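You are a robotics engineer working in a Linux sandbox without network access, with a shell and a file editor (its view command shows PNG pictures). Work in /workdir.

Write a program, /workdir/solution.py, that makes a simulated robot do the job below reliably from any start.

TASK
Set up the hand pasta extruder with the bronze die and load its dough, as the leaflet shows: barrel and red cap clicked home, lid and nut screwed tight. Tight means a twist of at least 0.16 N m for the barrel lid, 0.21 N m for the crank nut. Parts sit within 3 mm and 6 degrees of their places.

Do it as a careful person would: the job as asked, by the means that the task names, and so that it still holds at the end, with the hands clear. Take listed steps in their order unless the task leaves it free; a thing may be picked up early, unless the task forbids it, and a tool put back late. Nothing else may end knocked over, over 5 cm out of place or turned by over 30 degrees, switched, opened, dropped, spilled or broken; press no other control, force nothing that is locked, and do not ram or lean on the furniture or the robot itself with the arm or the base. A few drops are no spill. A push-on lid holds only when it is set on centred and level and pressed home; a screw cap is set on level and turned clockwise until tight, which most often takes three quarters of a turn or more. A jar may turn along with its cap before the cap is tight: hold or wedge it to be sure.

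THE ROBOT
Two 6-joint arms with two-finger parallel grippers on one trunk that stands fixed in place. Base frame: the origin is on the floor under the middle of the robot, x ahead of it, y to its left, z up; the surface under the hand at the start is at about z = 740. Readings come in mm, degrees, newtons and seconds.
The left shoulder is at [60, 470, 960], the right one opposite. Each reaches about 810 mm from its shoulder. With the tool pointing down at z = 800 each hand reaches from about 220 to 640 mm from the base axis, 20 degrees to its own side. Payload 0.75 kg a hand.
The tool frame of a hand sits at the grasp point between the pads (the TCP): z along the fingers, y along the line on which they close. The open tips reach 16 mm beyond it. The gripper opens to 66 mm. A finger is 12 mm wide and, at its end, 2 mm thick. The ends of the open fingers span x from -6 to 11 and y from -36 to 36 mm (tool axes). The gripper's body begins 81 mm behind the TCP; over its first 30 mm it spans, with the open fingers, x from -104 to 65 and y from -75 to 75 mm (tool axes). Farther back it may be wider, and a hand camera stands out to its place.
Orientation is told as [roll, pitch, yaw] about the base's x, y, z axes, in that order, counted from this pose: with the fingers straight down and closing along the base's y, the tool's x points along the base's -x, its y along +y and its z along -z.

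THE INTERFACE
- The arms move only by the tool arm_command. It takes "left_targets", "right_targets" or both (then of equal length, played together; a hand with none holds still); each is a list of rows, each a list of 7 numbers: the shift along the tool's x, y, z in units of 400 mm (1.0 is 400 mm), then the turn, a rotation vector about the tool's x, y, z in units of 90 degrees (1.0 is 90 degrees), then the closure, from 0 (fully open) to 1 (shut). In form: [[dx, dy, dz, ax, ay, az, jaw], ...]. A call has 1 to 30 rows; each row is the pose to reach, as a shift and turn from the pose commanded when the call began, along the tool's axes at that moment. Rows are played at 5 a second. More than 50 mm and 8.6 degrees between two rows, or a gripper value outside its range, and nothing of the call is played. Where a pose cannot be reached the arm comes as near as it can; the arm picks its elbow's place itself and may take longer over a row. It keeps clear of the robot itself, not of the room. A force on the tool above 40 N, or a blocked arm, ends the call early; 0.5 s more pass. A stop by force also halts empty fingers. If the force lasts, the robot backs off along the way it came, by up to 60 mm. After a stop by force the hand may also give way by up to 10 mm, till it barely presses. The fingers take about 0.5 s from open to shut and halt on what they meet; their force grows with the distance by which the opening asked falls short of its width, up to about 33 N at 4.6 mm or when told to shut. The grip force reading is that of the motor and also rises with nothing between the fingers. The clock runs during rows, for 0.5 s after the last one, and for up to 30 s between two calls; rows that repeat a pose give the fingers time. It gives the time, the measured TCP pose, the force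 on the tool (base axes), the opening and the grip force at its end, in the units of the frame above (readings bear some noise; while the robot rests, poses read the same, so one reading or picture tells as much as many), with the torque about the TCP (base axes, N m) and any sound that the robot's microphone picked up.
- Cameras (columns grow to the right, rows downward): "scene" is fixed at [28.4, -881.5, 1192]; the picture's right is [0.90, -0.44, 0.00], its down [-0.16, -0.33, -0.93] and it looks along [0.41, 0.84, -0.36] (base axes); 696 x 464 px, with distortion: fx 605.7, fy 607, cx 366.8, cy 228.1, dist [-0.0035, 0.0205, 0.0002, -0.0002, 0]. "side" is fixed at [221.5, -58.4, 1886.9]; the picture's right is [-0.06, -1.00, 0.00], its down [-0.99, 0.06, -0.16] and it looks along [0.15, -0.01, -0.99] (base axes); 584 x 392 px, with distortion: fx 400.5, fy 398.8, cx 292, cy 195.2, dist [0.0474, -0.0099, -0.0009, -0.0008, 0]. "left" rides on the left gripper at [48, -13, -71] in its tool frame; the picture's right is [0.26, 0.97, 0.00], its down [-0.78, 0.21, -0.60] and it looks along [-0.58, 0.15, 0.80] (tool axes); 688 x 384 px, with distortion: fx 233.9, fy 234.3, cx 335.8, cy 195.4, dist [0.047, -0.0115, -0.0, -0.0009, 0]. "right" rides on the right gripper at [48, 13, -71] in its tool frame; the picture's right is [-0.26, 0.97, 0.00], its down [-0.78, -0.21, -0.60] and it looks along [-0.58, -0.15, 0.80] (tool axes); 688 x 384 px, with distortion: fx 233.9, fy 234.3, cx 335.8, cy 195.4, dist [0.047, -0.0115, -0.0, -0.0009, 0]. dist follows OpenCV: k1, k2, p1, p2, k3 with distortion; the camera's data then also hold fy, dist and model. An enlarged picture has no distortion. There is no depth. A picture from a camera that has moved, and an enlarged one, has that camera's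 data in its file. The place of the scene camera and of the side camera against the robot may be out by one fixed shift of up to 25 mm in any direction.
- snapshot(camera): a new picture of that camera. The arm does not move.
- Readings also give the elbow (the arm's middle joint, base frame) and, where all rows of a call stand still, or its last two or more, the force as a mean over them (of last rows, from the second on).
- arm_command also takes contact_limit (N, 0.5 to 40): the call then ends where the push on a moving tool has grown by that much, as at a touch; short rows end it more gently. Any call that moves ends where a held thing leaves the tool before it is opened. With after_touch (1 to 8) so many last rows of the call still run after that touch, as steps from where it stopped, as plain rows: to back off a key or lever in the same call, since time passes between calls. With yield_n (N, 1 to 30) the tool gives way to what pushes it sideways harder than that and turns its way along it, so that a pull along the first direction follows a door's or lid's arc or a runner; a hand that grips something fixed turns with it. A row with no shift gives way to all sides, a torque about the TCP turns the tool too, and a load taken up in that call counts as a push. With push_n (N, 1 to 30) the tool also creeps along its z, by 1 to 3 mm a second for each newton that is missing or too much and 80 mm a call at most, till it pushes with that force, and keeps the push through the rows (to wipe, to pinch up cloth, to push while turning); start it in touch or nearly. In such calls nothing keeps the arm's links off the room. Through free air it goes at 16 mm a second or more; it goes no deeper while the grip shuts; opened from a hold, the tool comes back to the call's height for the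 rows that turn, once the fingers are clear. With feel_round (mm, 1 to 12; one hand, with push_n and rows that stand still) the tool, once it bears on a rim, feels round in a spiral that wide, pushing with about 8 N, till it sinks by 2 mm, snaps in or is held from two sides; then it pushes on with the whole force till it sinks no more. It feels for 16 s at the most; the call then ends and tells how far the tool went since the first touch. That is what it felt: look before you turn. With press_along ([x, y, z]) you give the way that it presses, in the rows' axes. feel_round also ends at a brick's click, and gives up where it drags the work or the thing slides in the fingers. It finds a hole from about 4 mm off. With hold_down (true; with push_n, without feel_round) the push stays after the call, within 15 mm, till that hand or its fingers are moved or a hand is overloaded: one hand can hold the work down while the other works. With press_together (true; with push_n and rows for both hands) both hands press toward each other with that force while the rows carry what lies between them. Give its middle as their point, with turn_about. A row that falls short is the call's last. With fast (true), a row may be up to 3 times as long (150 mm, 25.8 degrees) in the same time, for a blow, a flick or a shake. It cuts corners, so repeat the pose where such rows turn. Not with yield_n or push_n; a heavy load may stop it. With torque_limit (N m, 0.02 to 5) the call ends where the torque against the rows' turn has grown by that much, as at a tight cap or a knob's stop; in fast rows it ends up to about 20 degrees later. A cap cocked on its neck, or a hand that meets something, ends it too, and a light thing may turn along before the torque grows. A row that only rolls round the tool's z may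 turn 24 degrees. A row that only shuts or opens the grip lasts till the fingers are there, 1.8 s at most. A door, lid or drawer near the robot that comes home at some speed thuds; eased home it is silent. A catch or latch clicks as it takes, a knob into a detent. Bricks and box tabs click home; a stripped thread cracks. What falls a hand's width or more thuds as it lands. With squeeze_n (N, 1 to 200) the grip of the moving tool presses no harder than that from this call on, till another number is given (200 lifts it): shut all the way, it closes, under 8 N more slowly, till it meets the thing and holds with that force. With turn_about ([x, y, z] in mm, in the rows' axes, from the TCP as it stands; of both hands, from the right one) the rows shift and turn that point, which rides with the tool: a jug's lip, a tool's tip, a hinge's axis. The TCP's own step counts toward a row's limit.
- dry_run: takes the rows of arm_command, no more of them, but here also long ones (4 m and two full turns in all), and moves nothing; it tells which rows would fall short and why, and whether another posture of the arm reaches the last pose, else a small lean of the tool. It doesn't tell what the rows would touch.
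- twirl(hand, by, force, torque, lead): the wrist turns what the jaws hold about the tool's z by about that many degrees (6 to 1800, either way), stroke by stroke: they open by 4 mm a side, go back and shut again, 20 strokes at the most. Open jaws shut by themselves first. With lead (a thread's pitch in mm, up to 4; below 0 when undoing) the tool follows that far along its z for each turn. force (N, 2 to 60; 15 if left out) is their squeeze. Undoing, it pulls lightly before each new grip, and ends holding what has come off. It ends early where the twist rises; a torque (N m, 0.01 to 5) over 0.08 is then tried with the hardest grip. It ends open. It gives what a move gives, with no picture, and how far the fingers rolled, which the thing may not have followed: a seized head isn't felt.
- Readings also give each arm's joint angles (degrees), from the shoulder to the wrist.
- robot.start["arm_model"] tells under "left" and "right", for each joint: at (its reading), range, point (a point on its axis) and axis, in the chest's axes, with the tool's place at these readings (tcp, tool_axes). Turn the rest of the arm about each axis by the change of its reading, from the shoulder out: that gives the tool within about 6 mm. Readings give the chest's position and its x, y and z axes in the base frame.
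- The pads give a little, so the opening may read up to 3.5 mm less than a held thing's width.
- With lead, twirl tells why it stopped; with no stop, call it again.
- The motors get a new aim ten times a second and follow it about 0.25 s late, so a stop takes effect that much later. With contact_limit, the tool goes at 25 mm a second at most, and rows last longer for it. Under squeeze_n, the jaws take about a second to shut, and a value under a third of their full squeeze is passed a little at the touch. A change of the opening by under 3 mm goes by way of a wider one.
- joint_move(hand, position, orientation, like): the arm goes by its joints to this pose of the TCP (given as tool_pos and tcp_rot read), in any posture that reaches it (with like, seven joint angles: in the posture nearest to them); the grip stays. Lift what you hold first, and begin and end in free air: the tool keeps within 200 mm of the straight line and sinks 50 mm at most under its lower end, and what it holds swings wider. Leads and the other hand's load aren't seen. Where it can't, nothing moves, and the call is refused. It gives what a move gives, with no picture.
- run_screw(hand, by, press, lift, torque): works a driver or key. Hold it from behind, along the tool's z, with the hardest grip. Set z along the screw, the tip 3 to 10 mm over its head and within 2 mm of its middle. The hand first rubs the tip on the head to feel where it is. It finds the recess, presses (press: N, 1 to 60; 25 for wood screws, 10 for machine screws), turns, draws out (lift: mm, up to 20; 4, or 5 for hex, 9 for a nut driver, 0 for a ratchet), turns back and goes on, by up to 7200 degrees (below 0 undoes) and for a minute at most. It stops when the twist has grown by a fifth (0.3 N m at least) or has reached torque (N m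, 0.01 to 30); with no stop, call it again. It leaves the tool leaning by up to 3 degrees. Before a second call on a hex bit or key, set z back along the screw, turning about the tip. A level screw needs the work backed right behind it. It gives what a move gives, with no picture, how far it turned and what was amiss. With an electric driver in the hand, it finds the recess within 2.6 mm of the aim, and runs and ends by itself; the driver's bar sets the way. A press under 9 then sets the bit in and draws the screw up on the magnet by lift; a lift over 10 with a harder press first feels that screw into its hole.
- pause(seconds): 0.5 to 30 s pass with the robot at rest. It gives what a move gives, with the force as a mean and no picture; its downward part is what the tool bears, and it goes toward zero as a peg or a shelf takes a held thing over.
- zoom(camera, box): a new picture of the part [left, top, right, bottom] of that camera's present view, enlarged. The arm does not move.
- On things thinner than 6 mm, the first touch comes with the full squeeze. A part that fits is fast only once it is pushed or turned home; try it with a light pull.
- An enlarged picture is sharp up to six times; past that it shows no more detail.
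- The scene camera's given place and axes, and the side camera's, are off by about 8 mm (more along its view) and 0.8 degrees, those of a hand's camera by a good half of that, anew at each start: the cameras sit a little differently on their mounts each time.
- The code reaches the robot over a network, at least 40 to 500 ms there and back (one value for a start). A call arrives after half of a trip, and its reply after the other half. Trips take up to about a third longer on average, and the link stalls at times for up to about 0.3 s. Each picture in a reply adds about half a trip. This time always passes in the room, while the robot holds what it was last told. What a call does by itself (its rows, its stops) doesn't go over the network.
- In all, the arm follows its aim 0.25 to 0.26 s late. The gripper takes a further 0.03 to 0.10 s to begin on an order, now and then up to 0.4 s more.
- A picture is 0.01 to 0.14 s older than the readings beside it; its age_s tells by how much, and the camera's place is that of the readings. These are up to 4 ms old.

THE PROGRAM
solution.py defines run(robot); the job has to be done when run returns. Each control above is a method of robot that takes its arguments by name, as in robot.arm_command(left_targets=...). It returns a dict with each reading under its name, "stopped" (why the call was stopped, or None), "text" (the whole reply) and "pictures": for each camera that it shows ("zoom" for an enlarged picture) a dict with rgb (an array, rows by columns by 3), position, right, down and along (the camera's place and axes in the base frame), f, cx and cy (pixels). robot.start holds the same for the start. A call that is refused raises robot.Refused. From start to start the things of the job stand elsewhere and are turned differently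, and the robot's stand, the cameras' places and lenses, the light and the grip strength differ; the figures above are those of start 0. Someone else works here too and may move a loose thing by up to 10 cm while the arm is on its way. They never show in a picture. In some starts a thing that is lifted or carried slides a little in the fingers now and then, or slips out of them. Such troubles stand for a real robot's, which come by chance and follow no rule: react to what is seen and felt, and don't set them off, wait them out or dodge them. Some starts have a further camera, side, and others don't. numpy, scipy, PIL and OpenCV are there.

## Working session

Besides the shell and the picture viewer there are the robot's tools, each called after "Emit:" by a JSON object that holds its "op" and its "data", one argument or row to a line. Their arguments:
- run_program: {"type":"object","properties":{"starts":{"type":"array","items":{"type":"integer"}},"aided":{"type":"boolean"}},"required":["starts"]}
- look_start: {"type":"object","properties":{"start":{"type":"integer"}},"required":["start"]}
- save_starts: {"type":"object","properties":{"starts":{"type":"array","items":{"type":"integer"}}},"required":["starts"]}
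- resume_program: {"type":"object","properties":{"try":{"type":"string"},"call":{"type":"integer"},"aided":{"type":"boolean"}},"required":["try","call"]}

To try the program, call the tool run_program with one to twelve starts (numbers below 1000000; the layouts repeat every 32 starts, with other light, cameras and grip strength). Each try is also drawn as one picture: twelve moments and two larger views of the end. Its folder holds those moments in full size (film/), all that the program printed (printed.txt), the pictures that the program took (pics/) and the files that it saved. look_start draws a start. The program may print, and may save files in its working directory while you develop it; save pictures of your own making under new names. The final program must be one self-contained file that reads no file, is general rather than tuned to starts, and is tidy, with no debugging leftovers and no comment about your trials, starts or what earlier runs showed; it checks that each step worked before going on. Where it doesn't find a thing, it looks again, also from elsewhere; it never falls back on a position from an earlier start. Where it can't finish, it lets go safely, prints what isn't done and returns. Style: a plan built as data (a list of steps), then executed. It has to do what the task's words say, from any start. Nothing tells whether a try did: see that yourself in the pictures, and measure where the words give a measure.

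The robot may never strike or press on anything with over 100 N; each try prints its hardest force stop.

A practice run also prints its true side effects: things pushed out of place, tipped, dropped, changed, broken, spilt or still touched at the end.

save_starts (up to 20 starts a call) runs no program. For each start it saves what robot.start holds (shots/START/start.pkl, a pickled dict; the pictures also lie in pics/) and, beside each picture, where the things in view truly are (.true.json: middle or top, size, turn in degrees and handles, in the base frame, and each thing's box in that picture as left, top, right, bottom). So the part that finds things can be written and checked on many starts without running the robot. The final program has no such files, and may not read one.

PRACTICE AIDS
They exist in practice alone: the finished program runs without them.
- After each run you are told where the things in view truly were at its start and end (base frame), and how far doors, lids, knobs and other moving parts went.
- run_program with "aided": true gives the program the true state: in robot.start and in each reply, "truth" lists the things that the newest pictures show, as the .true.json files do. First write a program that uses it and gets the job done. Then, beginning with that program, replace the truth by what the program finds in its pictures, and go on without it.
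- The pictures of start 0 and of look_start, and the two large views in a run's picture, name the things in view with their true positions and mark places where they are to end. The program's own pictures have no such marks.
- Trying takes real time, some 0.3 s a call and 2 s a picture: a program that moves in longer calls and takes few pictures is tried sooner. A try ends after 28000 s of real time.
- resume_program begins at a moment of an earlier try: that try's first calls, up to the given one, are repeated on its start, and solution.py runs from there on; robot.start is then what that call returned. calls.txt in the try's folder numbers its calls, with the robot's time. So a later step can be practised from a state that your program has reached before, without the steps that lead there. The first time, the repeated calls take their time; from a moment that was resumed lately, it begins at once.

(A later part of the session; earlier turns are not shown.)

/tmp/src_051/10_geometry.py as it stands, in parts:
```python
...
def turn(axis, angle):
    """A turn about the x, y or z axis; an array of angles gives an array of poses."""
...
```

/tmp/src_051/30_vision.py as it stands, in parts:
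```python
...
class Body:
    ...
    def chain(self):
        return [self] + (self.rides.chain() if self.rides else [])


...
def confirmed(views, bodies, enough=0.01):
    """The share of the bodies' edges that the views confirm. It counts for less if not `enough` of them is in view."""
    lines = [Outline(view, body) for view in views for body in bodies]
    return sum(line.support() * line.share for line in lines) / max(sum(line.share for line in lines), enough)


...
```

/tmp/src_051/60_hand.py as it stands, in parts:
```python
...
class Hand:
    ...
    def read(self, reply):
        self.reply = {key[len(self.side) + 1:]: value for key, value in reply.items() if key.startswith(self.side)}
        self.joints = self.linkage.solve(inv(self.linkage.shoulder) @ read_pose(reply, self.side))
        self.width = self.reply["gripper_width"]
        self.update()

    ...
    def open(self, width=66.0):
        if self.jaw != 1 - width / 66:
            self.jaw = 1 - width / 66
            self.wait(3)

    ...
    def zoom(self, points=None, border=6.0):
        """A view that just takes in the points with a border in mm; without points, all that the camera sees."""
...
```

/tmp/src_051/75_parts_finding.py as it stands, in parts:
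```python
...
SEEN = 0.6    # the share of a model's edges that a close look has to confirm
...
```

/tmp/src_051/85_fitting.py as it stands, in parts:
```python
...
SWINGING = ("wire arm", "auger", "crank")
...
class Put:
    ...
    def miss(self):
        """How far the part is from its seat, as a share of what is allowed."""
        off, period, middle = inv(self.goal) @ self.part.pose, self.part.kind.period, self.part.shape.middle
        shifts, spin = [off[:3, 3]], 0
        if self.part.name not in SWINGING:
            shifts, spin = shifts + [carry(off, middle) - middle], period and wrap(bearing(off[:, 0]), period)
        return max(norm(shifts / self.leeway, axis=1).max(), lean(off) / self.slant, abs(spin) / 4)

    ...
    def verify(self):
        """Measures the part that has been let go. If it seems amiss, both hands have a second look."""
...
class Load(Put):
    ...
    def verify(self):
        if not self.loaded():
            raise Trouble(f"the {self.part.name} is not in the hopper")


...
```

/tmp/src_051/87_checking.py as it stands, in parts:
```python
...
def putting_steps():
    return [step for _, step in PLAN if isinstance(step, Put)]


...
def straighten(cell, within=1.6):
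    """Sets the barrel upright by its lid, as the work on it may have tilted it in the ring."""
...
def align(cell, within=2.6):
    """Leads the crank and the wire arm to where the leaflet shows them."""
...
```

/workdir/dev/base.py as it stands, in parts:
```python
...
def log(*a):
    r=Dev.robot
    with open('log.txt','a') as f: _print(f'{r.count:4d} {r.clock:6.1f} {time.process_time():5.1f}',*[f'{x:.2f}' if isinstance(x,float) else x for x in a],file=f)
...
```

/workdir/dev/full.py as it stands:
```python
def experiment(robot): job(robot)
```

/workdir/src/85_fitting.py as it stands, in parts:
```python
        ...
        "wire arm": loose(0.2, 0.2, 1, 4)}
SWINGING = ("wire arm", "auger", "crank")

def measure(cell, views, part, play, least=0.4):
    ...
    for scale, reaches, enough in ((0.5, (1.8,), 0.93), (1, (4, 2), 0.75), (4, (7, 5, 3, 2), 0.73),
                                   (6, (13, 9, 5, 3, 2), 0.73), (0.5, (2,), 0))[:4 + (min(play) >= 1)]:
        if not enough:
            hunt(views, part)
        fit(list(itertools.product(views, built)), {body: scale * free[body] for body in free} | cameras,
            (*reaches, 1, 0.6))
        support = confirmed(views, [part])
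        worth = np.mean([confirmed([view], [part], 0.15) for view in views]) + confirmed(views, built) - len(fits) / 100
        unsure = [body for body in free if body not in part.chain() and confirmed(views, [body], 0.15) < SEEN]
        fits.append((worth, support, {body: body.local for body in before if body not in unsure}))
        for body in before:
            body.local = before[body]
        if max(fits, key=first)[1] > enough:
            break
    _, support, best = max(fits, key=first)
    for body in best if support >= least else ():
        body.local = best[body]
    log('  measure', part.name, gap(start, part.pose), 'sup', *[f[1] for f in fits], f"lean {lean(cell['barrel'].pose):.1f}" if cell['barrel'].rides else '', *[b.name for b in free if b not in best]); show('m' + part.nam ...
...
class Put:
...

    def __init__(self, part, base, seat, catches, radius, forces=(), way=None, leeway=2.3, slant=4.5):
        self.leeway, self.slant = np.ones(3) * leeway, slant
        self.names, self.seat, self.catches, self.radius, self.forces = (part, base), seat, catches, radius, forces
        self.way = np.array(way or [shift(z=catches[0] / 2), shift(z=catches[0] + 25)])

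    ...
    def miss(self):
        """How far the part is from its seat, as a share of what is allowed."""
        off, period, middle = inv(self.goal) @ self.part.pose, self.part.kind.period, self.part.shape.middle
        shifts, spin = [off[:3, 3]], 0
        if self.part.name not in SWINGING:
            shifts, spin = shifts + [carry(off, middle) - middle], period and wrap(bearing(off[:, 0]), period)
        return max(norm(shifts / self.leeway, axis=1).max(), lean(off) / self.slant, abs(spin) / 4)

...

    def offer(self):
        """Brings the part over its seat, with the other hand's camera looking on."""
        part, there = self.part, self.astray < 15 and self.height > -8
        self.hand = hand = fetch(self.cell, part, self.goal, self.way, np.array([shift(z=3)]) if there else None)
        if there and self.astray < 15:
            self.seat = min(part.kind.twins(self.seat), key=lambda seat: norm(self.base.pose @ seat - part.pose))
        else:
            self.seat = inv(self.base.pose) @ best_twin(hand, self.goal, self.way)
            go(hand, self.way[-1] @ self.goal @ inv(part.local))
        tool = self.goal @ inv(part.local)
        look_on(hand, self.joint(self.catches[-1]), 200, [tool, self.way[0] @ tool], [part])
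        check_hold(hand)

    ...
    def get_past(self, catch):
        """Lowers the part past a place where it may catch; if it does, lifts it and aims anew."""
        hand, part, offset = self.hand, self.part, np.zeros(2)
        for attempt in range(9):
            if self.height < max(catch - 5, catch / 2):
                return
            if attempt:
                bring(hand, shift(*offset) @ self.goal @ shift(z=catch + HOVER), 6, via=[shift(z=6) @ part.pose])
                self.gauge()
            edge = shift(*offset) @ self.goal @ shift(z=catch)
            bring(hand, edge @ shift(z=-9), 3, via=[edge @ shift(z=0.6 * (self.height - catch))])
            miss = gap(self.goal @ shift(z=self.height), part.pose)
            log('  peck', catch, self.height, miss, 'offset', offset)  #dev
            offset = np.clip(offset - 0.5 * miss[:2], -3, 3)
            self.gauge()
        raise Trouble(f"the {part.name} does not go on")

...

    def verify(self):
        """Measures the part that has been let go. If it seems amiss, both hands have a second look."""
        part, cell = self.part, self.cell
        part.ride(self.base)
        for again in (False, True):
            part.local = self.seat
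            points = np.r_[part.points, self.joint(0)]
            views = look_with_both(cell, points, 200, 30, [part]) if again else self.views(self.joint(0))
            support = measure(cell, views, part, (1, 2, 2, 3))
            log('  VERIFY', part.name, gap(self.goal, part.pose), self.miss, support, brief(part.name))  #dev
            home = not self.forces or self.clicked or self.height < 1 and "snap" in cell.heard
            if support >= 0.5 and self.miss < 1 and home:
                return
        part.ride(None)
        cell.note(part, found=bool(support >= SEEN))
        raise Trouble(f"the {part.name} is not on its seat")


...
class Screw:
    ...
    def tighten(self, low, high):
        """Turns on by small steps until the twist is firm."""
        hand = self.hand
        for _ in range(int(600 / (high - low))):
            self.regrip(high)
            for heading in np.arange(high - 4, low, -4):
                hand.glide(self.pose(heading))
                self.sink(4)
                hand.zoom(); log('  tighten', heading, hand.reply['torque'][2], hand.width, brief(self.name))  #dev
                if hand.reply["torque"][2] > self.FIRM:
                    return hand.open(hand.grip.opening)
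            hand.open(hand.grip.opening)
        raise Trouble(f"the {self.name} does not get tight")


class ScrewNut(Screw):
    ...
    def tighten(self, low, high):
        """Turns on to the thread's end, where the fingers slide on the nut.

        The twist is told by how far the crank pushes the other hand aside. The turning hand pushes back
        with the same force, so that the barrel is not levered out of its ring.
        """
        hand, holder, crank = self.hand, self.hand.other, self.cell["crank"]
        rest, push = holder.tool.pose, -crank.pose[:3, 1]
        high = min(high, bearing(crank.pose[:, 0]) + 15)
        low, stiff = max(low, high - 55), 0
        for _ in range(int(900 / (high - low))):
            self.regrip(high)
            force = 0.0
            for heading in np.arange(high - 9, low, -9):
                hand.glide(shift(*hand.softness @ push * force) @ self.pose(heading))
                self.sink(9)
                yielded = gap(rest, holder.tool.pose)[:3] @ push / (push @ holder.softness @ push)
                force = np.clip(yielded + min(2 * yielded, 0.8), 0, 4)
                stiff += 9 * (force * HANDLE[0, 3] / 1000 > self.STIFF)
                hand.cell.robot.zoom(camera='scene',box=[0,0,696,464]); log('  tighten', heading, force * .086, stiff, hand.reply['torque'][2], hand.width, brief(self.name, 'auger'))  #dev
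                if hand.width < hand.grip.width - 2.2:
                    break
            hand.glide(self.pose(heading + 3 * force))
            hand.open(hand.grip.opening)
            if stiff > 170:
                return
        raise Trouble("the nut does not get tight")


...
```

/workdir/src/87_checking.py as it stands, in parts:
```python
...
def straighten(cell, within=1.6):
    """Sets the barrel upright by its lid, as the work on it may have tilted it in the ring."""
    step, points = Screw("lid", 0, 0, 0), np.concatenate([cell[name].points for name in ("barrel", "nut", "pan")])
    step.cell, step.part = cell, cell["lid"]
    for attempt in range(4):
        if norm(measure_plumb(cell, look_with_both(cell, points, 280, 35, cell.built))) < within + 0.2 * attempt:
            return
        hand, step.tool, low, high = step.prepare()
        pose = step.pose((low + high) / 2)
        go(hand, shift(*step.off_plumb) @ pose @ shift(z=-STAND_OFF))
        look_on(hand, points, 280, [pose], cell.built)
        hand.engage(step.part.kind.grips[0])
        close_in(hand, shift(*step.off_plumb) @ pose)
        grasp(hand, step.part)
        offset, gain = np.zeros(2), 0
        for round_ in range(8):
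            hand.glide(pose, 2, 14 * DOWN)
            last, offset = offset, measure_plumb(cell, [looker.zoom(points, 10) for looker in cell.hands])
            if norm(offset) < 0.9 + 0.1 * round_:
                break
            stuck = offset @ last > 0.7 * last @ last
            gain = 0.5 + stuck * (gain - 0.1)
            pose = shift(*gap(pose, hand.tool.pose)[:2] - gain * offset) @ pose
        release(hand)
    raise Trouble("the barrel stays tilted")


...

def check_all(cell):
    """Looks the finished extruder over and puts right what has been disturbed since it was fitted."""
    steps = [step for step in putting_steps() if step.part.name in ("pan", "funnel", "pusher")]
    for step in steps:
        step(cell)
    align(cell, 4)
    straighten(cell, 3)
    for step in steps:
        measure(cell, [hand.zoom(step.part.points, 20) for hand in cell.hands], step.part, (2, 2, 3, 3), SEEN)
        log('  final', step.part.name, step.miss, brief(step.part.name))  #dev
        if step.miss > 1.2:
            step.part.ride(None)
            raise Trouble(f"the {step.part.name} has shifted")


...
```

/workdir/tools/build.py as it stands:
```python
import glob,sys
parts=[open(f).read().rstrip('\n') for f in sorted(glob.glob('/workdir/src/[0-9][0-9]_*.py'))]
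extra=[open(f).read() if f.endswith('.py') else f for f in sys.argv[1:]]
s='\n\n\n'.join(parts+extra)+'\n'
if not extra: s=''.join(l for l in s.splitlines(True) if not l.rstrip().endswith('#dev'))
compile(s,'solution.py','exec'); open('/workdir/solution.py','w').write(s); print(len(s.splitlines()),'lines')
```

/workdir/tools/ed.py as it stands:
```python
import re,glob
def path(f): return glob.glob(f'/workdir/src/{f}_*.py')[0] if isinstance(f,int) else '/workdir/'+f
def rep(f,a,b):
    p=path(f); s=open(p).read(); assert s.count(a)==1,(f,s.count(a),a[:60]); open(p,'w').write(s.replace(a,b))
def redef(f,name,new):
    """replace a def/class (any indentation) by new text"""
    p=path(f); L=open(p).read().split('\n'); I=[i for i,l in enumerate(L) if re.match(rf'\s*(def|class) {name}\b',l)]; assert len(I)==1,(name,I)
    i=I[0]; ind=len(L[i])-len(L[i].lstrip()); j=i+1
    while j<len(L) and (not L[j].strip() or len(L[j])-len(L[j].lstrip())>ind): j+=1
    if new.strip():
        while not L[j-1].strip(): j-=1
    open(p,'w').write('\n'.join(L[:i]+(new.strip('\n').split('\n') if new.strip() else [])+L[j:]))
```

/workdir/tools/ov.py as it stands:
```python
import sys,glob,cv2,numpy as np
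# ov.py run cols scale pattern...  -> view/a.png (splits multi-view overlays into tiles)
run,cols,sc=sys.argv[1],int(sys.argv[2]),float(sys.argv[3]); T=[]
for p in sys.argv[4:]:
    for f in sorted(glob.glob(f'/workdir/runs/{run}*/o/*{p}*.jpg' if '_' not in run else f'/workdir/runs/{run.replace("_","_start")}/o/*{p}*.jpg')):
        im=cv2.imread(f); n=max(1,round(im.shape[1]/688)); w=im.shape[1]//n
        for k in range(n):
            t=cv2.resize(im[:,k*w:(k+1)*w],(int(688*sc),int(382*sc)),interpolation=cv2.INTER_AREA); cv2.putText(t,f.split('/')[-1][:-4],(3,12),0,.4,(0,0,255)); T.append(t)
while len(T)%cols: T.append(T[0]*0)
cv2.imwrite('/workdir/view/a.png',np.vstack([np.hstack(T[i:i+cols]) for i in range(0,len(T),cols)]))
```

```bash
cd /workdir && cat > /tmp/e6.py <<'E'
exec(open('tools/ed.py').read())
rep(85,'''        unsure = [body for body in free if body not in part.chain() and confirmed(views, [body], 0.15) < SEEN]
''','''        unsure = [body for body in free if body.name in LEVERS and body is not part and confirmed(views, [body]) < SEEN]
''')
rep(85,'''SWINGING = ("wire arm", "auger", "crank")''','''LEVERS = ("wire arm", "crank")''')
rep(85,'not in SWINGING:','not in ("auger", *LEVERS):')
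rep(85,'''            part.local = self.seat
''','''            part.local = self.seat @ turn("y", self.DROOP)
''')
rep(85,'''    def __init__(self, part, base, seat, catches''','''    DROOP = 0    # degrees by which it tips when it is let go

    def __init__(self, part, base, seat, catches''')
rep(85,'''    def offer(self):
        seats =''','''    DROOP = 5

    def offer(self):
        seats =''')
rep(85,'hand.zoom(); log(','log(')
rep(85,"hand.cell.robot.zoom(camera='scene',box=[0,0,696,464]); ",'')
E
python3 /tmp/e6.py; grep -h "measure" runs/051_*/log.txt | sed 's/  */ /g' | grep -E "sup( [0-9.]+){5} " | cut -d' ' -f2,6- | sed 's/ lean.*//' | cut -c1-100 | awk '{m=0; for(i=NF-4;i<NF;i++) if($i>m)m=$i; n++; if($NF>m+0.02||m<0.66) print} END{print n}'; awk '$1==996 || $1>996 && $1<1003' runs/051_start18/log.txt | cut -c18-130;  rm -f view/a.png; python3 tools/ov.py 051_18 2 0.8 0996_m
```

```text
507 crank [ 0.1 2. 0.7 -4.3 -4.1 7. ] sup 0.57 0.57 0.59 0.60 0.88
471 crank [-1.3 -0. 0.4 -2.7 -4.5 3.2] sup 0.48 0.59 0.59 0.64 0.88
922 pusher [-1.1 1.5 1. 4.6 7. -0.5] sup 0.43 0.55 0.57 0.55 0.72
122 pan [-4.2 2. 7.1 -1.6 4.6 -1.3] sup 0.56 0.56 0.57 0.51 0.90 
502 crank [-3.5 -4.6 -0.2 -7.5 0.2 7.6] sup 0.31 0.37 0.44 0.55 0.52
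853 pusher [ 0.3 0.9 0.2 0.3 -0. 0.4] sup 0.54 0.69 0.68 0.55 0.72
16
   sight pusher [-6.2 -0.5  7.  -0.1 -1.9  1.2] 0.63 17 2
   sight pusher [ 1.8  0.5 -0.1  0.6 -1.6 -0.4] 0.66 17 2
   measure pusher [-4.2 -0.8  5.8  0.8 -3.4  0.1] sup 0.51 0.66 0.66 0.52 0.67 lean 0.4 wire arm crank auger
   final pusher 3.06 pusher[523, -113, 952] y91 t1
 TROUBLE the pusher has shifted @ check_all
 fetch pusher 1.60 [0. 0. 3.]
   sight pusher [-3.2  1.   2.3 -2.1 -2.5 -2.4] 0.59 5 1
```

View /workdir/view/a.png

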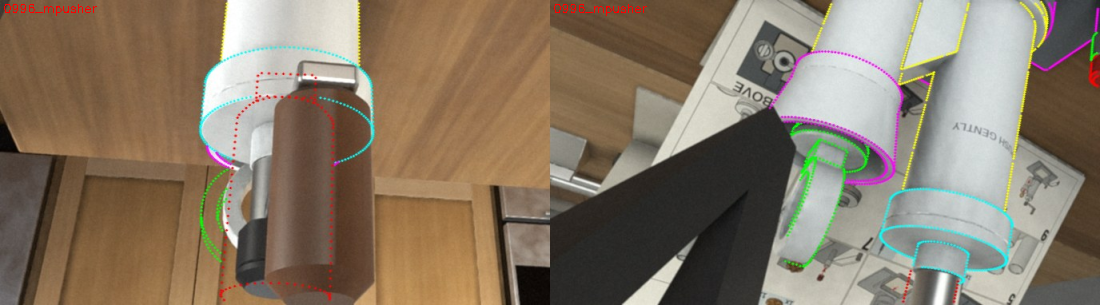

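```bash
cd /workdir && cat > /tmp/e7.py <<'E'
exec(open('tools/ed.py').read())
redef(87,'check_all','''
def check_all(cell):
    """Looks the finished extruder over and puts right what has been disturbed since it was fitted."""
    steps = [step for step in putting_steps() if step.part.name in ("pan", "funnel", "pusher")]
    for step in steps:
        step(cell)
    for _ in range(3):
        align(cell, 4)
        if not straighten(cell, 2.5):
            break
    for step in steps:
        step.verify(1.2)
''')
rep(87,'''as the work on it may have tilted it in the ring."""''','''as the work on it may have tilted it. Returns how often it had to."""''')
rep(87,'''within + 0.2 * attempt:
            return
''','''within + 0.2 * attempt:
            return attempt
''')
rep(85,'''    def verify(self):
        """Measures''','''    def verify(self, allowed=1.0):
        """Measures''')
rep(85,'self.miss < 1 and home','self.miss < allowed and home')
rep(85,'offset = np.clip(offset - 0.5 * miss[:2], -3, 3)','offset = np.clip(self.cell.random.normal(offset - 0.5 * miss[:2], 0.2 * attempt), -3.5, 3.5)')
E
python3 /tmp/e7.py; tools/dryall 2 14; python3 tools/build.py dev/base.py dev/full.py; rm -rf /tmp/src_052; cp -r src /tmp/src_052; df -h . | tail -1
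```

```text
L2 ring[471 100] 1317s cpu53 | OUT: 13s | stand_the_barrel_upright: HIT right/lid -2 in straighten
L14 ring[471  50] 1243s cpu49 | stand_the_barrel_upright: HIT right/lid -2 in straighten
2812 lines
/dev/vda        252G  9.9G   72G  13% /
```

Emit:
{"op": "run_program", "data": {
  "starts": [20,21,22,23,24,25,26,27,28,29]
}}

```text
start 20: the program ran to its end; ended at 2603 s after 1020 calls; force stops 0; side effects: none; picture: runs/052_start20/film.png
truly, at the start (base frame, mm): small floured pan middle [405.0, 270.0, 750.0], turned -110.0 degrees; swing wire arm middle [402.0, 502.0, 751.0], turned 142.0 degrees; bronze rigatoni die middle [726.0, -236.0, 751.0], turned -154.0 degrees; hopper funnel middle [589.0, 233.0, 758.0], turned 59.0 degrees; feed auger middle [312.0, -249.0, 834.0], turned -45.0 degrees; extruder crank middle [419.0, -186.0, 751.0], turned -112.0 degrees; firm dough ball middle [670.0, 296.0, 754.0], turned -31.0 degrees; firm dough ball middle [514.0, 461.0, 754.0], turned 130.0 degrees; loop pusher middle [756.0, 391.0, 786.0], turned -128.0 degrees; post cap middle [369.0, -12.0, 748.0], turned -163.0 degrees; extruder barrel middle [692.0, -394.0, 815.0], turned 112.0 degrees; barrel lid middle [374.0, 62.0, 755.0], turned -34.0 degrees; crank nut middle [294.0, -56.0, 749.0], turned 93.0 degrees; dough board middle [571.0, 365.0, 744.0], turned -90.0 degrees; steel spaghetti die middle [356.0, -65.0, 751.0], turned -90.0 degrees; extruder stand middle [531.0, 56.0, 785.0], turned -90.0 degrees
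truly, at the end (base frame, mm): small floured pan middle [513.0, 48.0, 764.0], turned 90.0 degrees; swing wire arm middle [460.0, 167.0, 801.0], turned 165.0 degrees; bronze rigatoni die middle [521.0, 51.0, 820.0], turned -115.0 degrees; hopper funnel middle [521.0, -14.0, 932.0], turned 75.0 degrees; feed auger middle [520.0, 50.0, 925.0], turned -99.0 degrees; extruder crank middle [521.0, 93.0, 1018.0], turned 89.0 degrees; firm dough ball middle [521.0, -16.0, 890.0], turned 50.0 degrees; firm dough ball middle [523.0, -14.0, 861.0], turned -127.0 degrees; loop pusher middle [523.0, -15.0, 951.0], turned -89.0 degrees; post cap middle [521.0, 138.0, 821.0], turned -113.0 degrees; extruder barrel middle [521.0, 23.0, 892.0], turned -89.0 degrees; barrel lid middle [521.0, 49.0, 970.0], turned -86.0 degrees; crank nut middle [521.0, 50.0, 1017.0], turned -45.0 degrees
The extruder is set up and loaded.

start 21: the program ran to its end; ended at 2583 s after 1020 calls; force stops 0; side effects: none; picture: runs/052_start21/film.png
truly, at the start (base frame, mm): small floured pan middle [412.0, 206.0, 750.0], turned -73.0 degrees; swing wire arm middle [397.0, 371.0, 751.0], turned -168.0 degrees; bronze rigatoni die middle [360.0, -235.0, 751.0], turned -86.0 degrees; hopper funnel middle [653.0, 125.0, 758.0], turned -58.0 degrees; feed auger middle [461.0, -216.0, 834.0], turned 76.0 degrees; extruder crank middle [481.0, -362.0, 751.0], turned -89.0 degrees; firm dough ball middle [357.0, -45.0, 754.0], turned 128.0 degrees; firm dough ball middle [541.0, 363.0, 754.0], turned -55.0 degrees; loop pusher middle [704.0, 301.0, 786.0], turned -75.0 degrees; post cap middle [356.0, -105.0, 748.0], turned 134.0 degrees; extruder barrel middle [634.0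, -240.0, 815.0], turned -142.0 degrees; barrel lid middle [355.0, -433.0, 755.0], turned 119.0 degrees; crank nut middle [304.0, -87.0, 749.0], turned -179.0 degrees; steel spaghetti die middle [356.0, -165.0, 751.0], turned -90.0 degrees; dough board middle [571.0, 265.0, 744.0], turned -90.0 degrees; extruder stand middle [531.0, -44.0, 785.0], turned -90.0 degrees
truly, at the end (base frame, mm): small floured pan middle [514.0, -49.0, 764.0], turned -90.0 degrees; swing wire arm middle [459.0, 65.0, 801.0], turned 167.0 degrees; bronze rigatoni die middle [522.0, -50.0, 820.0], turned -74.0 degrees; hopper funnel middle [519.0, -115.0, 932.0], turned -58.0 degrees; feed auger middle [520.0, -51.0, 925.0], turned 85.0 degrees; extruder crank middle [517.0, -7.0, 1018.0], turned 93.0 degrees; firm dough ball middle [520.0, -113.0, 891.0], turned 105.0 degrees; firm dough ball middle [521.0, -113.0, 862.0], turned -105.0 degrees; loop pusher middle [519.0, -114.0, 952.0], turned 88.0 degrees; post cap middle [521.0, 38.0, 821.0], turned 141.0 degrees; extruder barrel middle [520.0, -78.0, 892.0], turned -90.0 degrees; barrel lid middle [520.0, -51.0, 971.0], turned -10.0 degrees; crank nut middle [519.0, -50.0, 1017.0], turned 93.0 degrees
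The extruder is set up and loaded.

start 22: the program ran to its end; ended at 2230 s after 821 calls; force stops 0; side effects: none; picture: runs/052_start22/film.png
truly, at the start (base frame, mm): small floured pan middle [357.0, 248.0, 750.0], turned -91.0 degrees; swing wire arm middle [382.0, 420.0, 751.0], turned -102.0 degrees; bronze rigatoni die middle [311.0, -337.0, 751.0], turned 99.0 degrees; hopper funnel middle [568.0, 126.0, 758.0], turned -64.0 degrees; feed auger middle [394.0, -474.0, 834.0], turned 137.0 degrees; extruder crank middle [405.0, -367.0, 751.0], turned -99.0 degrees; firm dough ball middle [465.0, 155.0, 754.0], turned 67.0 degrees; firm dough ball middle [274.0, 125.0, 754.0], turned -122.0 degrees; loop pusher middle [626.0, -95.0, 786.0], turned -55.0 degrees; post cap middle [350.0, 62.0, 748.0], turned -115.0 degrees; extruder barrel middle [684.0, -405.0, 815.0], turned -4.0 degrees; barrel lid middle [432.0, -246.0, 755.0], turned -91.0 degrees; crank nut middle [341.0, -94.0, 749.0], turned 32.0 degrees; steel spaghetti die middle [306.0, -165.0, 751.0], turned -90.0 degrees; dough board middle [521.0, 265.0, 744.0], turned -90.0 degrees; extruder stand middle [481.0, -44.0, 785.0], turned -90.0 degrees
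truly, at the end (base frame, mm): small floured pan middle [464.0, -52.0, 764.0], turned -90.0 degrees; swing wire arm middle [409.0, 66.0, 801.0], turned 166.0 degrees; bronze rigatoni die middle [471.0, -50.0, 820.0], turned 123.0 degrees; hopper funnel middle [469.0, -115.0, 932.0], turned -66.0 degrees; feed auger middle [470.0, -51.0, 925.0], turned 173.0 degrees; extruder crank middle [469.0, -7.0, 1018.0], turned 91.0 degrees; firm dough ball middle [469.0, -116.0, 890.0], turned 50.0 degrees; firm dough ball middle [468.0, -115.0, 861.0], turned 172.0 degrees; loop pusher middle [468.0, -116.0, 951.0], turned -92.0 degrees; post cap middle [471.0, 38.0, 821.0], turned -145.0 degrees; extruder barrel middle [470.0, -78.0, 892.0], turned -91.0 degrees; barrel lid middle [470.0, -51.0, 970.0], turned -43.0 degrees; crank nut middle [470.0, -50.0, 1017.0], turned -134.0 degrees; drying block middle [531.0, -325.0, 750.0], turned -90.0 degrees
The extruder is set up and loaded.

start 23: the program ran to its end; ended at 2239 s after 902 calls; force stops 0; side effects: none; picture: runs/052_start23/film.png
truly, at the start (base frame, mm): small floured pan middle [356.0, 87.0, 750.0], turned -168.0 degrees; swing wire arm middle [343.0, 292.0, 751.0], turned 77.0 degrees; bronze rigatoni die middle [358.0, -391.0, 751.0], turned -156.0 degrees; hopper funnel middle [582.0, 145.0, 758.0], turned 85.0 degrees; feed auger middle [513.0, -217.0, 834.0], turned -141.0 degrees; extruder crank middle [413.0, -266.0, 751.0], turned -102.0 degrees; firm dough ball middle [541.0, 414.0, 754.0], turned -63.0 degrees; firm dough ball middle [462.0, 130.0, 754.0], turned 174.0 degrees; loop pusher middle [469.0, 206.0, 786.0], turned -86.0 degrees; post cap middle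 [430.0, 273.0, 748.0], turned 72.0 degrees; extruder barrel middle [668.0, -393.0, 815.0], turned 176.0 degrees; barrel lid middle [368.0, -38.0, 755.0], turned -1.0 degrees; crank nut middle [456.0, -493.0, 749.0], turned -152.0 degrees; steel spaghetti die middle [356.0, -165.0, 751.0], turned -90.0 degrees; extruder stand middle [531.0, -44.0, 785.0], turned -90.0 degrees; dough board middle [571.0, 265.0, 744.0], turned -90.0 degrees
truly, at the end (base frame, mm): small floured pan middle [513.0, -51.0, 764.0], turned 90.0 degrees; swing wire arm middle [459.0, 67.0, 801.0], turned 165.0 degrees; bronze rigatoni die middle [521.0, -50.0, 820.0], turned -172.0 degrees; hopper funnel middle [519.0, -115.0, 932.0], turned 43.0 degrees; feed auger middle [521.0, -51.0, 925.0], turned 84.0 degrees; extruder crank middle [518.0, -7.0, 1018.0], turned 93.0 degrees; firm dough ball middle [519.0, -114.0, 861.0], turned -134.0 degrees; firm dough ball middle [517.0, -116.0, 890.0], turned 26.0 degrees; loop pusher middle [518.0, -116.0, 950.0], turned 89.0 degrees; post cap middle [521.0, 38.0, 821.0], turned 28.0 degrees; extruder barrel middle [520.0, -78.0, 892.0], turned -91.0 degrees; barrel lid middle [520.0, -51.0, 971.0], turned 112.0 degrees; crank nut middle [520.0, -50.0, 1017.0], turned -87.0 degrees
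The extruder is set up and loaded.

start 24: the program ran to its end; ended at 2327 s after 917 calls; force stops 0; side effects: none; picture: runs/052_start24/film.png
truly, at the start (base frame, mm): small floured pan middle [336.0, 228.0, 750.0], turned 89.0 degrees; swing wire arm middle [508.0, 523.0, 751.0], turned -3.0 degrees; bronze rigatoni die middle [356.0, -401.0, 751.0], turned 7.0 degrees; hopper funnel middle [610.0, 224.0, 758.0], turned 20.0 degrees; feed auger middle [628.0, 49.0, 834.0], turned 100.0 degrees; extruder crank middle [343.0, -277.0, 751.0], turned -72.0 degrees; firm dough ball middle [323.0, 353.0, 754.0], turned 32.0 degrees; firm dough ball middle [416.0, 339.0, 754.0], turned 111.0 degrees; loop pusher middle [340.0, 122.0, 786.0], turned 8.0 degrees; post cap middle [437.0, -127.0, 748.0], turned -51.0 degrees; extruder barrel middle [652.0, -232.0, 766.0], turned -34.0 degrees; barrel lid middle [314.0, -145.0, 755.0], turned -6.0 degrees; crank nut middle [335.0, 53.0, 749.0], turned -47.0 degrees; steel spaghetti die middle [306.0, -65.0, 751.0], turned -90.0 degrees; extruder stand middle [481.0, 56.0, 785.0], turned -90.0 degrees; dough board middle [521.0, 365.0, 744.0], turned -90.0 degrees
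truly, at the end (base frame, mm): small floured pan middle [462.0, 49.0, 764.0], turned -90.0 degrees; swing wire arm middle [410.0, 167.0, 801.0], turned 165.0 degrees; bronze rigatoni die middle [470.0, 49.0, 820.0], turned -37.0 degrees; hopper funnel middle [470.0, -15.0, 932.0], turned -39.0 degrees; feed auger middle [471.0, 49.0, 925.0], turned 81.0 degrees; extruder crank middle [472.0, 93.0, 1018.0], turned 90.0 degrees; firm dough ball middle [470.0, -16.0, 890.0], turned -126.0 degrees; firm dough ball middle [471.0, -15.0, 861.0], turned -49.0 degrees; loop pusher middle [470.0, -15.0, 951.0], turned 89.0 degrees; post cap middle [471.0, 138.0, 821.0], turned 24.0 degrees; extruder barrel middle [471.0, 23.0, 892.0], turned -90.0 degrees; barrel lid middle [471.0, 49.0, 970.0], turned -59.0 degrees; crank nut middle [471.0, 50.0, 1017.0], turned -43.0 degrees; dough board middle [521.0, 365.0, 744.0], turned -90.0 degrees
The extruder is set up and loaded.

start 25: the program ran to its end; ended at 2222 s after 857 calls; force stops 0; side effects: none; picture: runs/052_start25/film.png
truly, at the start (base frame, mm): small floured pan middle [388.0, 203.0, 750.0], turned 95.0 degrees; swing wire arm middle [622.0, 471.0, 751.0], turned -176.0 degrees; bronze rigatoni die middle [332.0, -43.0, 751.0], turned -108.0 degrees; hopper funnel middle [391.0, 392.0, 758.0], turned -42.0 degrees; feed auger middle [436.0, -196.0, 834.0], turned -20.0 degrees; extruder crank middle [380.0, -313.0, 751.0], turned -92.0 degrees; firm dough ball middle [628.0, 155.0, 754.0], turned -42.0 degrees; firm dough ball middle [564.0, 193.0, 754.0], turned 27.0 degrees; loop pusher middle [324.0, 88.0, 786.0], turned -35.0 degrees; post cap middle [487.0, -157.0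, 748.0], turned -82.0 degrees; extruder barrel middle [440.0, -402.0, 766.0], turned 97.0 degrees; barrel lid middle [603.0, -160.0, 755.0], turned -8.0 degrees; crank nut middle [302.0, -255.0, 749.0], turned -104.0 degrees; steel spaghetti die middle [306.0, -115.0, 751.0], turned -90.0 degrees; dough board middle [521.0, 315.0, 744.0], turned -90.0 degrees; extruder stand middle [481.0, 6.0, 785.0], turned -90.0 degrees
truly, at the end (base frame, mm): small floured pan middle [462.0, -2.0, 764.0], turned 90.0 degrees; swing wire arm middle [409.0, 116.0, 801.0], turned 166.0 degrees; hopper funnel middle [471.0, -64.0, 932.0], turned 29.0 degrees; feed auger middle [472.0, 0.0, 925.0], turned -100.0 degrees; extruder crank middle [473.0, 44.0, 1018.0], turned 88.0 degrees; firm dough ball middle [469.0, -65.0, 891.0], turned 14.0 degrees; firm dough ball middle [470.0, -66.0, 862.0], turned 123.0 degrees; loop pusher middle [470.0, -65.0, 952.0], turned -91.0 degrees; post cap middle [471.0, 88.0, 821.0], turned -157.0 degrees; extruder barrel middle [471.0, -27.0, 892.0], turned -91.0 degrees; barrel lid middle [471.0, -1.0, 970.0], turned -29.0 degrees; crank nut middle [471.0, 1.0, 1017.0], turned -153.0 degrees
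The extruder is set up and loaded.

start 26: the program ran to its end; ended at 2082 s after 810 calls; force stops 0; side effects: none; picture: runs/052_start26/film.png
truly, at the start (base frame, mm): small floured pan middle [365.0, 171.0, 750.0], turned -81.0 degrees; swing wire arm middle [606.0, 402.0, 751.0], turned 1.0 degrees; bronze rigatoni die middle [291.0, -350.0, 751.0], turned -152.0 degrees; hopper funnel middle [533.0, 138.0, 758.0], turned 90.0 degrees; feed auger middle [457.0, -467.0, 834.0], turned -167.0 degrees; extruder crank middle [388.0, -352.0, 751.0], turned -104.0 degrees; firm dough ball middle [277.0, -17.0, 754.0], turned -25.0 degrees; firm dough ball middle [519.0, 245.0, 762.0], turned -129.0 degrees; loop pusher middle [390.0, 327.0, 786.0], turned 42.0 degrees; post cap middle [270.0, -90.0, 748.0], turned -69.0 degrees; extruder barrel middle [643.0, -353.0, 815.0], turned 42.0 degrees; barrel lid middle [365.0, -244.0, 755.0], turned 175.0 degrees; crank nut middle [298.0, -265.0, 749.0], turned 58.0 degrees; dough board middle [499.0, 283.0, 744.0], turned -104.0 degrees; extruder stand middle [481.0, -44.0, 785.0], turned -90.0 degrees; steel spaghetti die middle [306.0, -165.0, 751.0], turned -90.0 degrees
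truly, at the end (base frame, mm): small floured pan middle [463.0, -52.0, 764.0], turned 90.0 degrees; swing wire arm middle [409.0, 66.0, 801.0], turned 166.0 degrees; bronze rigatoni die middle [472.0, -50.0, 820.0], turned -136.0 degrees; hopper funnel middle [378.0, 297.0, 758.0], turned -165.0 degrees; feed auger middle [457.0, -467.0, 834.0], turned -167.0 degrees; extruder crank middle [388.0, -352.0, 751.0], turned -104.0 degrees; firm dough ball middle [277.0, -17.0, 754.0], turned -25.0 degrees; firm dough ball middle [519.0, 245.0, 762.0], turned -129.0 degrees; loop pusher middle [339.0, 7.0, 786.0], turned 0.0 degrees; post cap middle [471.0, 38.0, 821.0], turned -9.0 degrees; extruder barrel middle [486.0, 102.0, 771.0], turned -170.0 degrees; barrel lid middle [365.0, -244.0, 755.0], turned 175.0 degrees; crank nut middle [298.0, -265.0, 749.0], turned 58.0 degrees
Could not set the funnel on the hopper: no clear way for the left arm.

start 27: the program ran to its end; ended at 2178 s after 919 calls; force stops 0; side effects: none; picture: runs/052_start27/film.png
truly, at the start (base frame, mm): small floured pan middle [437.0, 156.0, 750.0], turned -65.0 degrees; swing wire arm middle [438.0, 359.0, 751.0], turned -105.0 degrees; bronze rigatoni die middle [369.0, -7.0, 751.0], turned -115.0 degrees; hopper funnel middle [722.0, 285.0, 758.0], turned 124.0 degrees; feed auger middle [666.0, -249.0, 834.0], turned 37.0 degrees; extruder crank middle [428.0, -313.0, 751.0], turned -109.0 degrees; firm dough ball middle [521.0, 359.0, 762.0], turned 91.0 degrees; firm dough ball middle [620.0, 126.0, 754.0], turned 18.0 degrees; loop pusher middle [618.0, 202.0, 786.0], turned -83.0 degrees; post cap middle [426.0, -198.0, 748.0], turned -165.0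 degrees; extruder barrel middle [708.0, -464.0, 815.0], turned 51.0 degrees; barrel lid middle [367.0, -456.0, 755.0], turned -57.0 degrees; crank nut middle [339.0, -270.0, 749.0], turned 103.0 degrees; steel spaghetti die middle [356.0, -165.0, 751.0], turned -90.0 degrees; extruder stand middle [531.0, -44.0, 785.0], turned -90.0 degrees; dough board middle [538.0, 315.0, 744.0], turned -98.0 degrees
truly, at the end (base frame, mm): small floured pan middle [511.0, -50.0, 764.0], turned -90.0 degrees; swing wire arm middle [459.0, 66.0, 801.0], turned 166.0 degrees; bronze rigatoni die middle [522.0, -50.0, 820.0], turned -125.0 degrees; hopper funnel middle [388.0, -188.0, 766.0], turned -21.0 degrees; feed auger middle [361.0, -86.0, 777.0], turned 41.0 degrees; extruder crank middle [279.0, -145.0, 755.0], turned -79.0 degrees; firm dough ball middle [521.0, 359.0, 762.0], turned 91.0 degrees; firm dough ball middle [620.0, 126.0, 754.0], turned 18.0 degrees; loop pusher middle [618.0, 202.0, 786.0], turned -83.0 degrees; post cap middle [521.0, 38.0, 821.0], turned 104.0 degrees; extruder barrel middle [407.0, -103.0, 780.0], turned -75.0 degrees; barrel lid middle [325.0, -93.0, 769.0], turned 107.0 degrees; crank nut middle [273.0, -103.0, 755.0], turned -93.0 degrees
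Could not stand the barrel upright: the extruder is not made out.

start 28: the program ran to its end; ended at 2167 s after 870 calls; force stops 0; side effects: none; picture: runs/052_start28/film.png
truly, at the start (base frame, mm): small floured pan middle [411.0, 256.0, 750.0], turned -85.0 degrees; swing wire arm middle [363.0, 450.0, 751.0], turned 58.0 degrees; bronze rigatoni die middle [489.0, -443.0, 751.0], turned 59.0 degrees; hopper funnel middle [621.0, 201.0, 758.0], turned -45.0 degrees; feed auger middle [451.0, -201.0, 834.0], turned 91.0 degrees; extruder crank middle [354.0, -215.0, 751.0], turned -94.0 degrees; firm dough ball middle [578.0, 423.0, 754.0], turned 128.0 degrees; firm dough ball middle [682.0, -87.0, 754.0], turned 126.0 degrees; loop pusher middle [358.0, 106.0, 786.0], turned -103.0 degrees; post cap middle [522.0, 157.0, 748.0], turned -74.0 degrees; extruder barrel middle [680.0, -469.0, 815.0], turned -24.0 degrees; barrel lid middle [343.0, 25.0, 755.0], turned 35.0 degrees; crank nut middle [661.0, -197.0, 749.0], turned 156.0 degrees; steel spaghetti die middle [356.0, -115.0, 751.0], turned -90.0 degrees; extruder stand middle [531.0, 6.0, 785.0], turned -90.0 degrees; dough board middle [571.0, 315.0, 744.0], turned -90.0 degrees
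truly, at the end (base frame, mm): small floured pan middle [513.0, -1.0, 764.0], turned 90.0 degrees; swing wire arm middle [459.0, 117.0, 801.0], turned 165.0 degrees; bronze rigatoni die middle [521.0, 0.0, 820.0], turned 63.0 degrees; hopper funnel middle [520.0, -65.0, 932.0], turned -50.0 degrees; feed auger middle [520.0, -1.0, 925.0], turned -8.0 degrees; extruder crank middle [519.0, 43.0, 1018.0], turned 90.0 degrees; firm dough ball middle [519.0, -66.0, 861.0], turned 170.0 degrees; firm dough ball middle [520.0, -63.0, 890.0], turned 142.0 degrees; loop pusher middle [520.0, -64.0, 950.0], turned -90.0 degrees; post cap middle [521.0, 88.0, 821.0], turned -33.0 degrees; extruder barrel middle [520.0, -28.0, 892.0], turned -90.0 degrees; barrel lid middle [520.0, -1.0, 970.0], turned -80.0 degrees; crank nut middle [519.0, 0.0, 1017.0], turned 43.0 degrees
The extruder is set up and loaded.

start 29: the program ran to its end; ended at 3021 s after 1157 calls; force stops 0; side effects: none; picture: runs/052_start29/film.png
truly, at the start (base frame, mm): small floured pan middle [316.0, 212.0, 750.0], turned -2.0 degrees; swing wire arm middle [322.0, 429.0, 751.0], turned 77.0 degrees; bronze rigatoni die middle [288.0, 43.0, 751.0], turned 74.0 degrees; hopper funnel middle [511.0, 468.0, 758.0], turned 36.0 degrees; feed auger middle [512.0, -273.0, 840.0], turned 139.0 degrees; extruder crank middle [366.0, -333.0, 751.0], turned -95.0 degrees; firm dough ball middle [628.0, 105.0, 754.0], turned -98.0 degrees; firm dough ball middle [610.0, 400.0, 754.0], turned -79.0 degrees; loop pusher middle [630.0, 337.0, 786.0], turned 41.0 degrees; post cap middle [285.0, -15.0, 748.0], turned -71.0 degrees; extruder barrel middle [503.0, -416.0, 815.0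], turned 9.0 degrees; barrel lid middle [736.0, -192.0, 755.0], turned 165.0 degrees; crank nut middle [322.0, -216.0, 749.0], turned -94.0 degrees; steel spaghetti die middle [306.0, -115.0, 751.0], turned -90.0 degrees; dough board middle [521.0, 315.0, 744.0], turned -90.0 degrees; extruder stand middle [481.0, 6.0, 785.0], turned -90.0 degrees
truly, at the end (base frame, mm): small floured pan middle [464.0, 2.0, 764.0], turned -90.0 degrees; swing wire arm middle [409.0, 116.0, 801.0], turned 166.0 degrees; bronze rigatoni die middle [472.0, 1.0, 820.0], turned 64.0 degrees; hopper funnel middle [335.0, -131.0, 766.0], turned -38.0 degrees; feed auger middle [334.0, -57.0, 778.0], turned -57.0 degrees; extruder crank middle [283.0, -136.0, 751.0], turned -15.0 degrees; firm dough ball middle [628.0, 105.0, 754.0], turned -98.0 degrees; firm dough ball middle [610.0, 400.0, 754.0], turned -79.0 degrees; loop pusher middle [630.0, 337.0, 786.0], turned 41.0 degrees; post cap middle [471.0, 88.0, 821.0], turned -56.0 degrees; extruder barrel middle [381.0, -56.0, 785.0], turned -51.0 degrees; barrel lid middle [303.0, -80.0, 769.0], turned 9.0 degrees; crank nut middle [484.0, 0.0, 836.0], turned 16.0 degrees
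Could not set the nut on the auger: the nut is not found.
```

```bash
cd /workdir; tools/sm 052 | cut -c1-250 | head -80; wc -l src/*.py
```

```text
052_start20 2602.7 cpu 325.2 | look-over 142, lay-bronze 148 [die is not between fingers@fetch>take>grasp], click-barrel 139 [right arm does not reach@bring>glide>trace], screw-lid 226, screw-nut 671, stbar-uprigh 271 [barrel stays tilted@straighten]
052_start21 2582.9 cpu 345.0 | look-over 153, slide-pan 206 [pan has slipped@fetch>take>check_hold], screw-lid 232, screw-nut 599, stbar-uprigh 273, put-pusher 127
052_start22 2229.9 cpu 284.2 | look-over 157, slide-pan 148 [pan has slipped@fetch>take>check_hold], screw-lid 194, screw-nut 551, load-second 133
052_start23 2239.3 cpu 309.5 | look-over 138, screw-lid 226, screw-nut 580, load-first 123, load-second 126, put-pusher 128
052_start24 2327.1 cpu 330.1 | look-over 141, screw-lid 218, screw-nut 615, put-pusher 214 [pusher is not on its seat@verify]
052_start25 2221.8 cpu 276.9 | look-over 145, screw-lid 221, screw-nut 608, put-pusher 197 [pusher is not on its seat@verify]
052_start26 2081.7 cpu 441.3 | look-over 130, slide-pan 267 [pan has slipped@check_hold], click-barrel 150 [left arm does not reach@go>travel>way_to], set-funnel 1311 [no clear way for left arm@etch>take>go>travel>way_to; funnel is not on its seat@ve
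052_start27 2178.2 cpu 305.3 | look-over 126, set-funnel 155 [funnel is not between fingers@fetch>take>grasp], screw-lid 233, screw-nut 682, stbar-uprigh 308 [extruder is not made out@measure_plumb x10]
052_start28 2167.2 cpu 237.8 | look-over 138, screw-lid 235, set-nut 103 [right arm does not reach@go>travel>way_to], screw-nut 623
052_start29 3020.5 cpu 801.1 | look-over 148, slide-pan 131 [pan is not on its seat@verify], screw-lid 233, set-nut 1870 [nut does not go on@get_past; nut is not on its seat@verify; nut is not found@find_again x2; nut is not found@fetch>find_again x2
   110 src/10_geometry.py
   229 src/20_solids.py
   211 src/30_vision.py
   141 src/40_linkage.py
   148 src/50_parts.py
   104 src/55_search.py
   394 src/60_hand.py
   118 src/70_finding.py
   237 src/75_parts_finding.py
   368 src/80_handling.py
   462 src/85_fitting.py
   104 src/87_checking.py
    65 src/90_plan.py
    21 src/base0.py
    74 src/kin0.py
  2786 total
```

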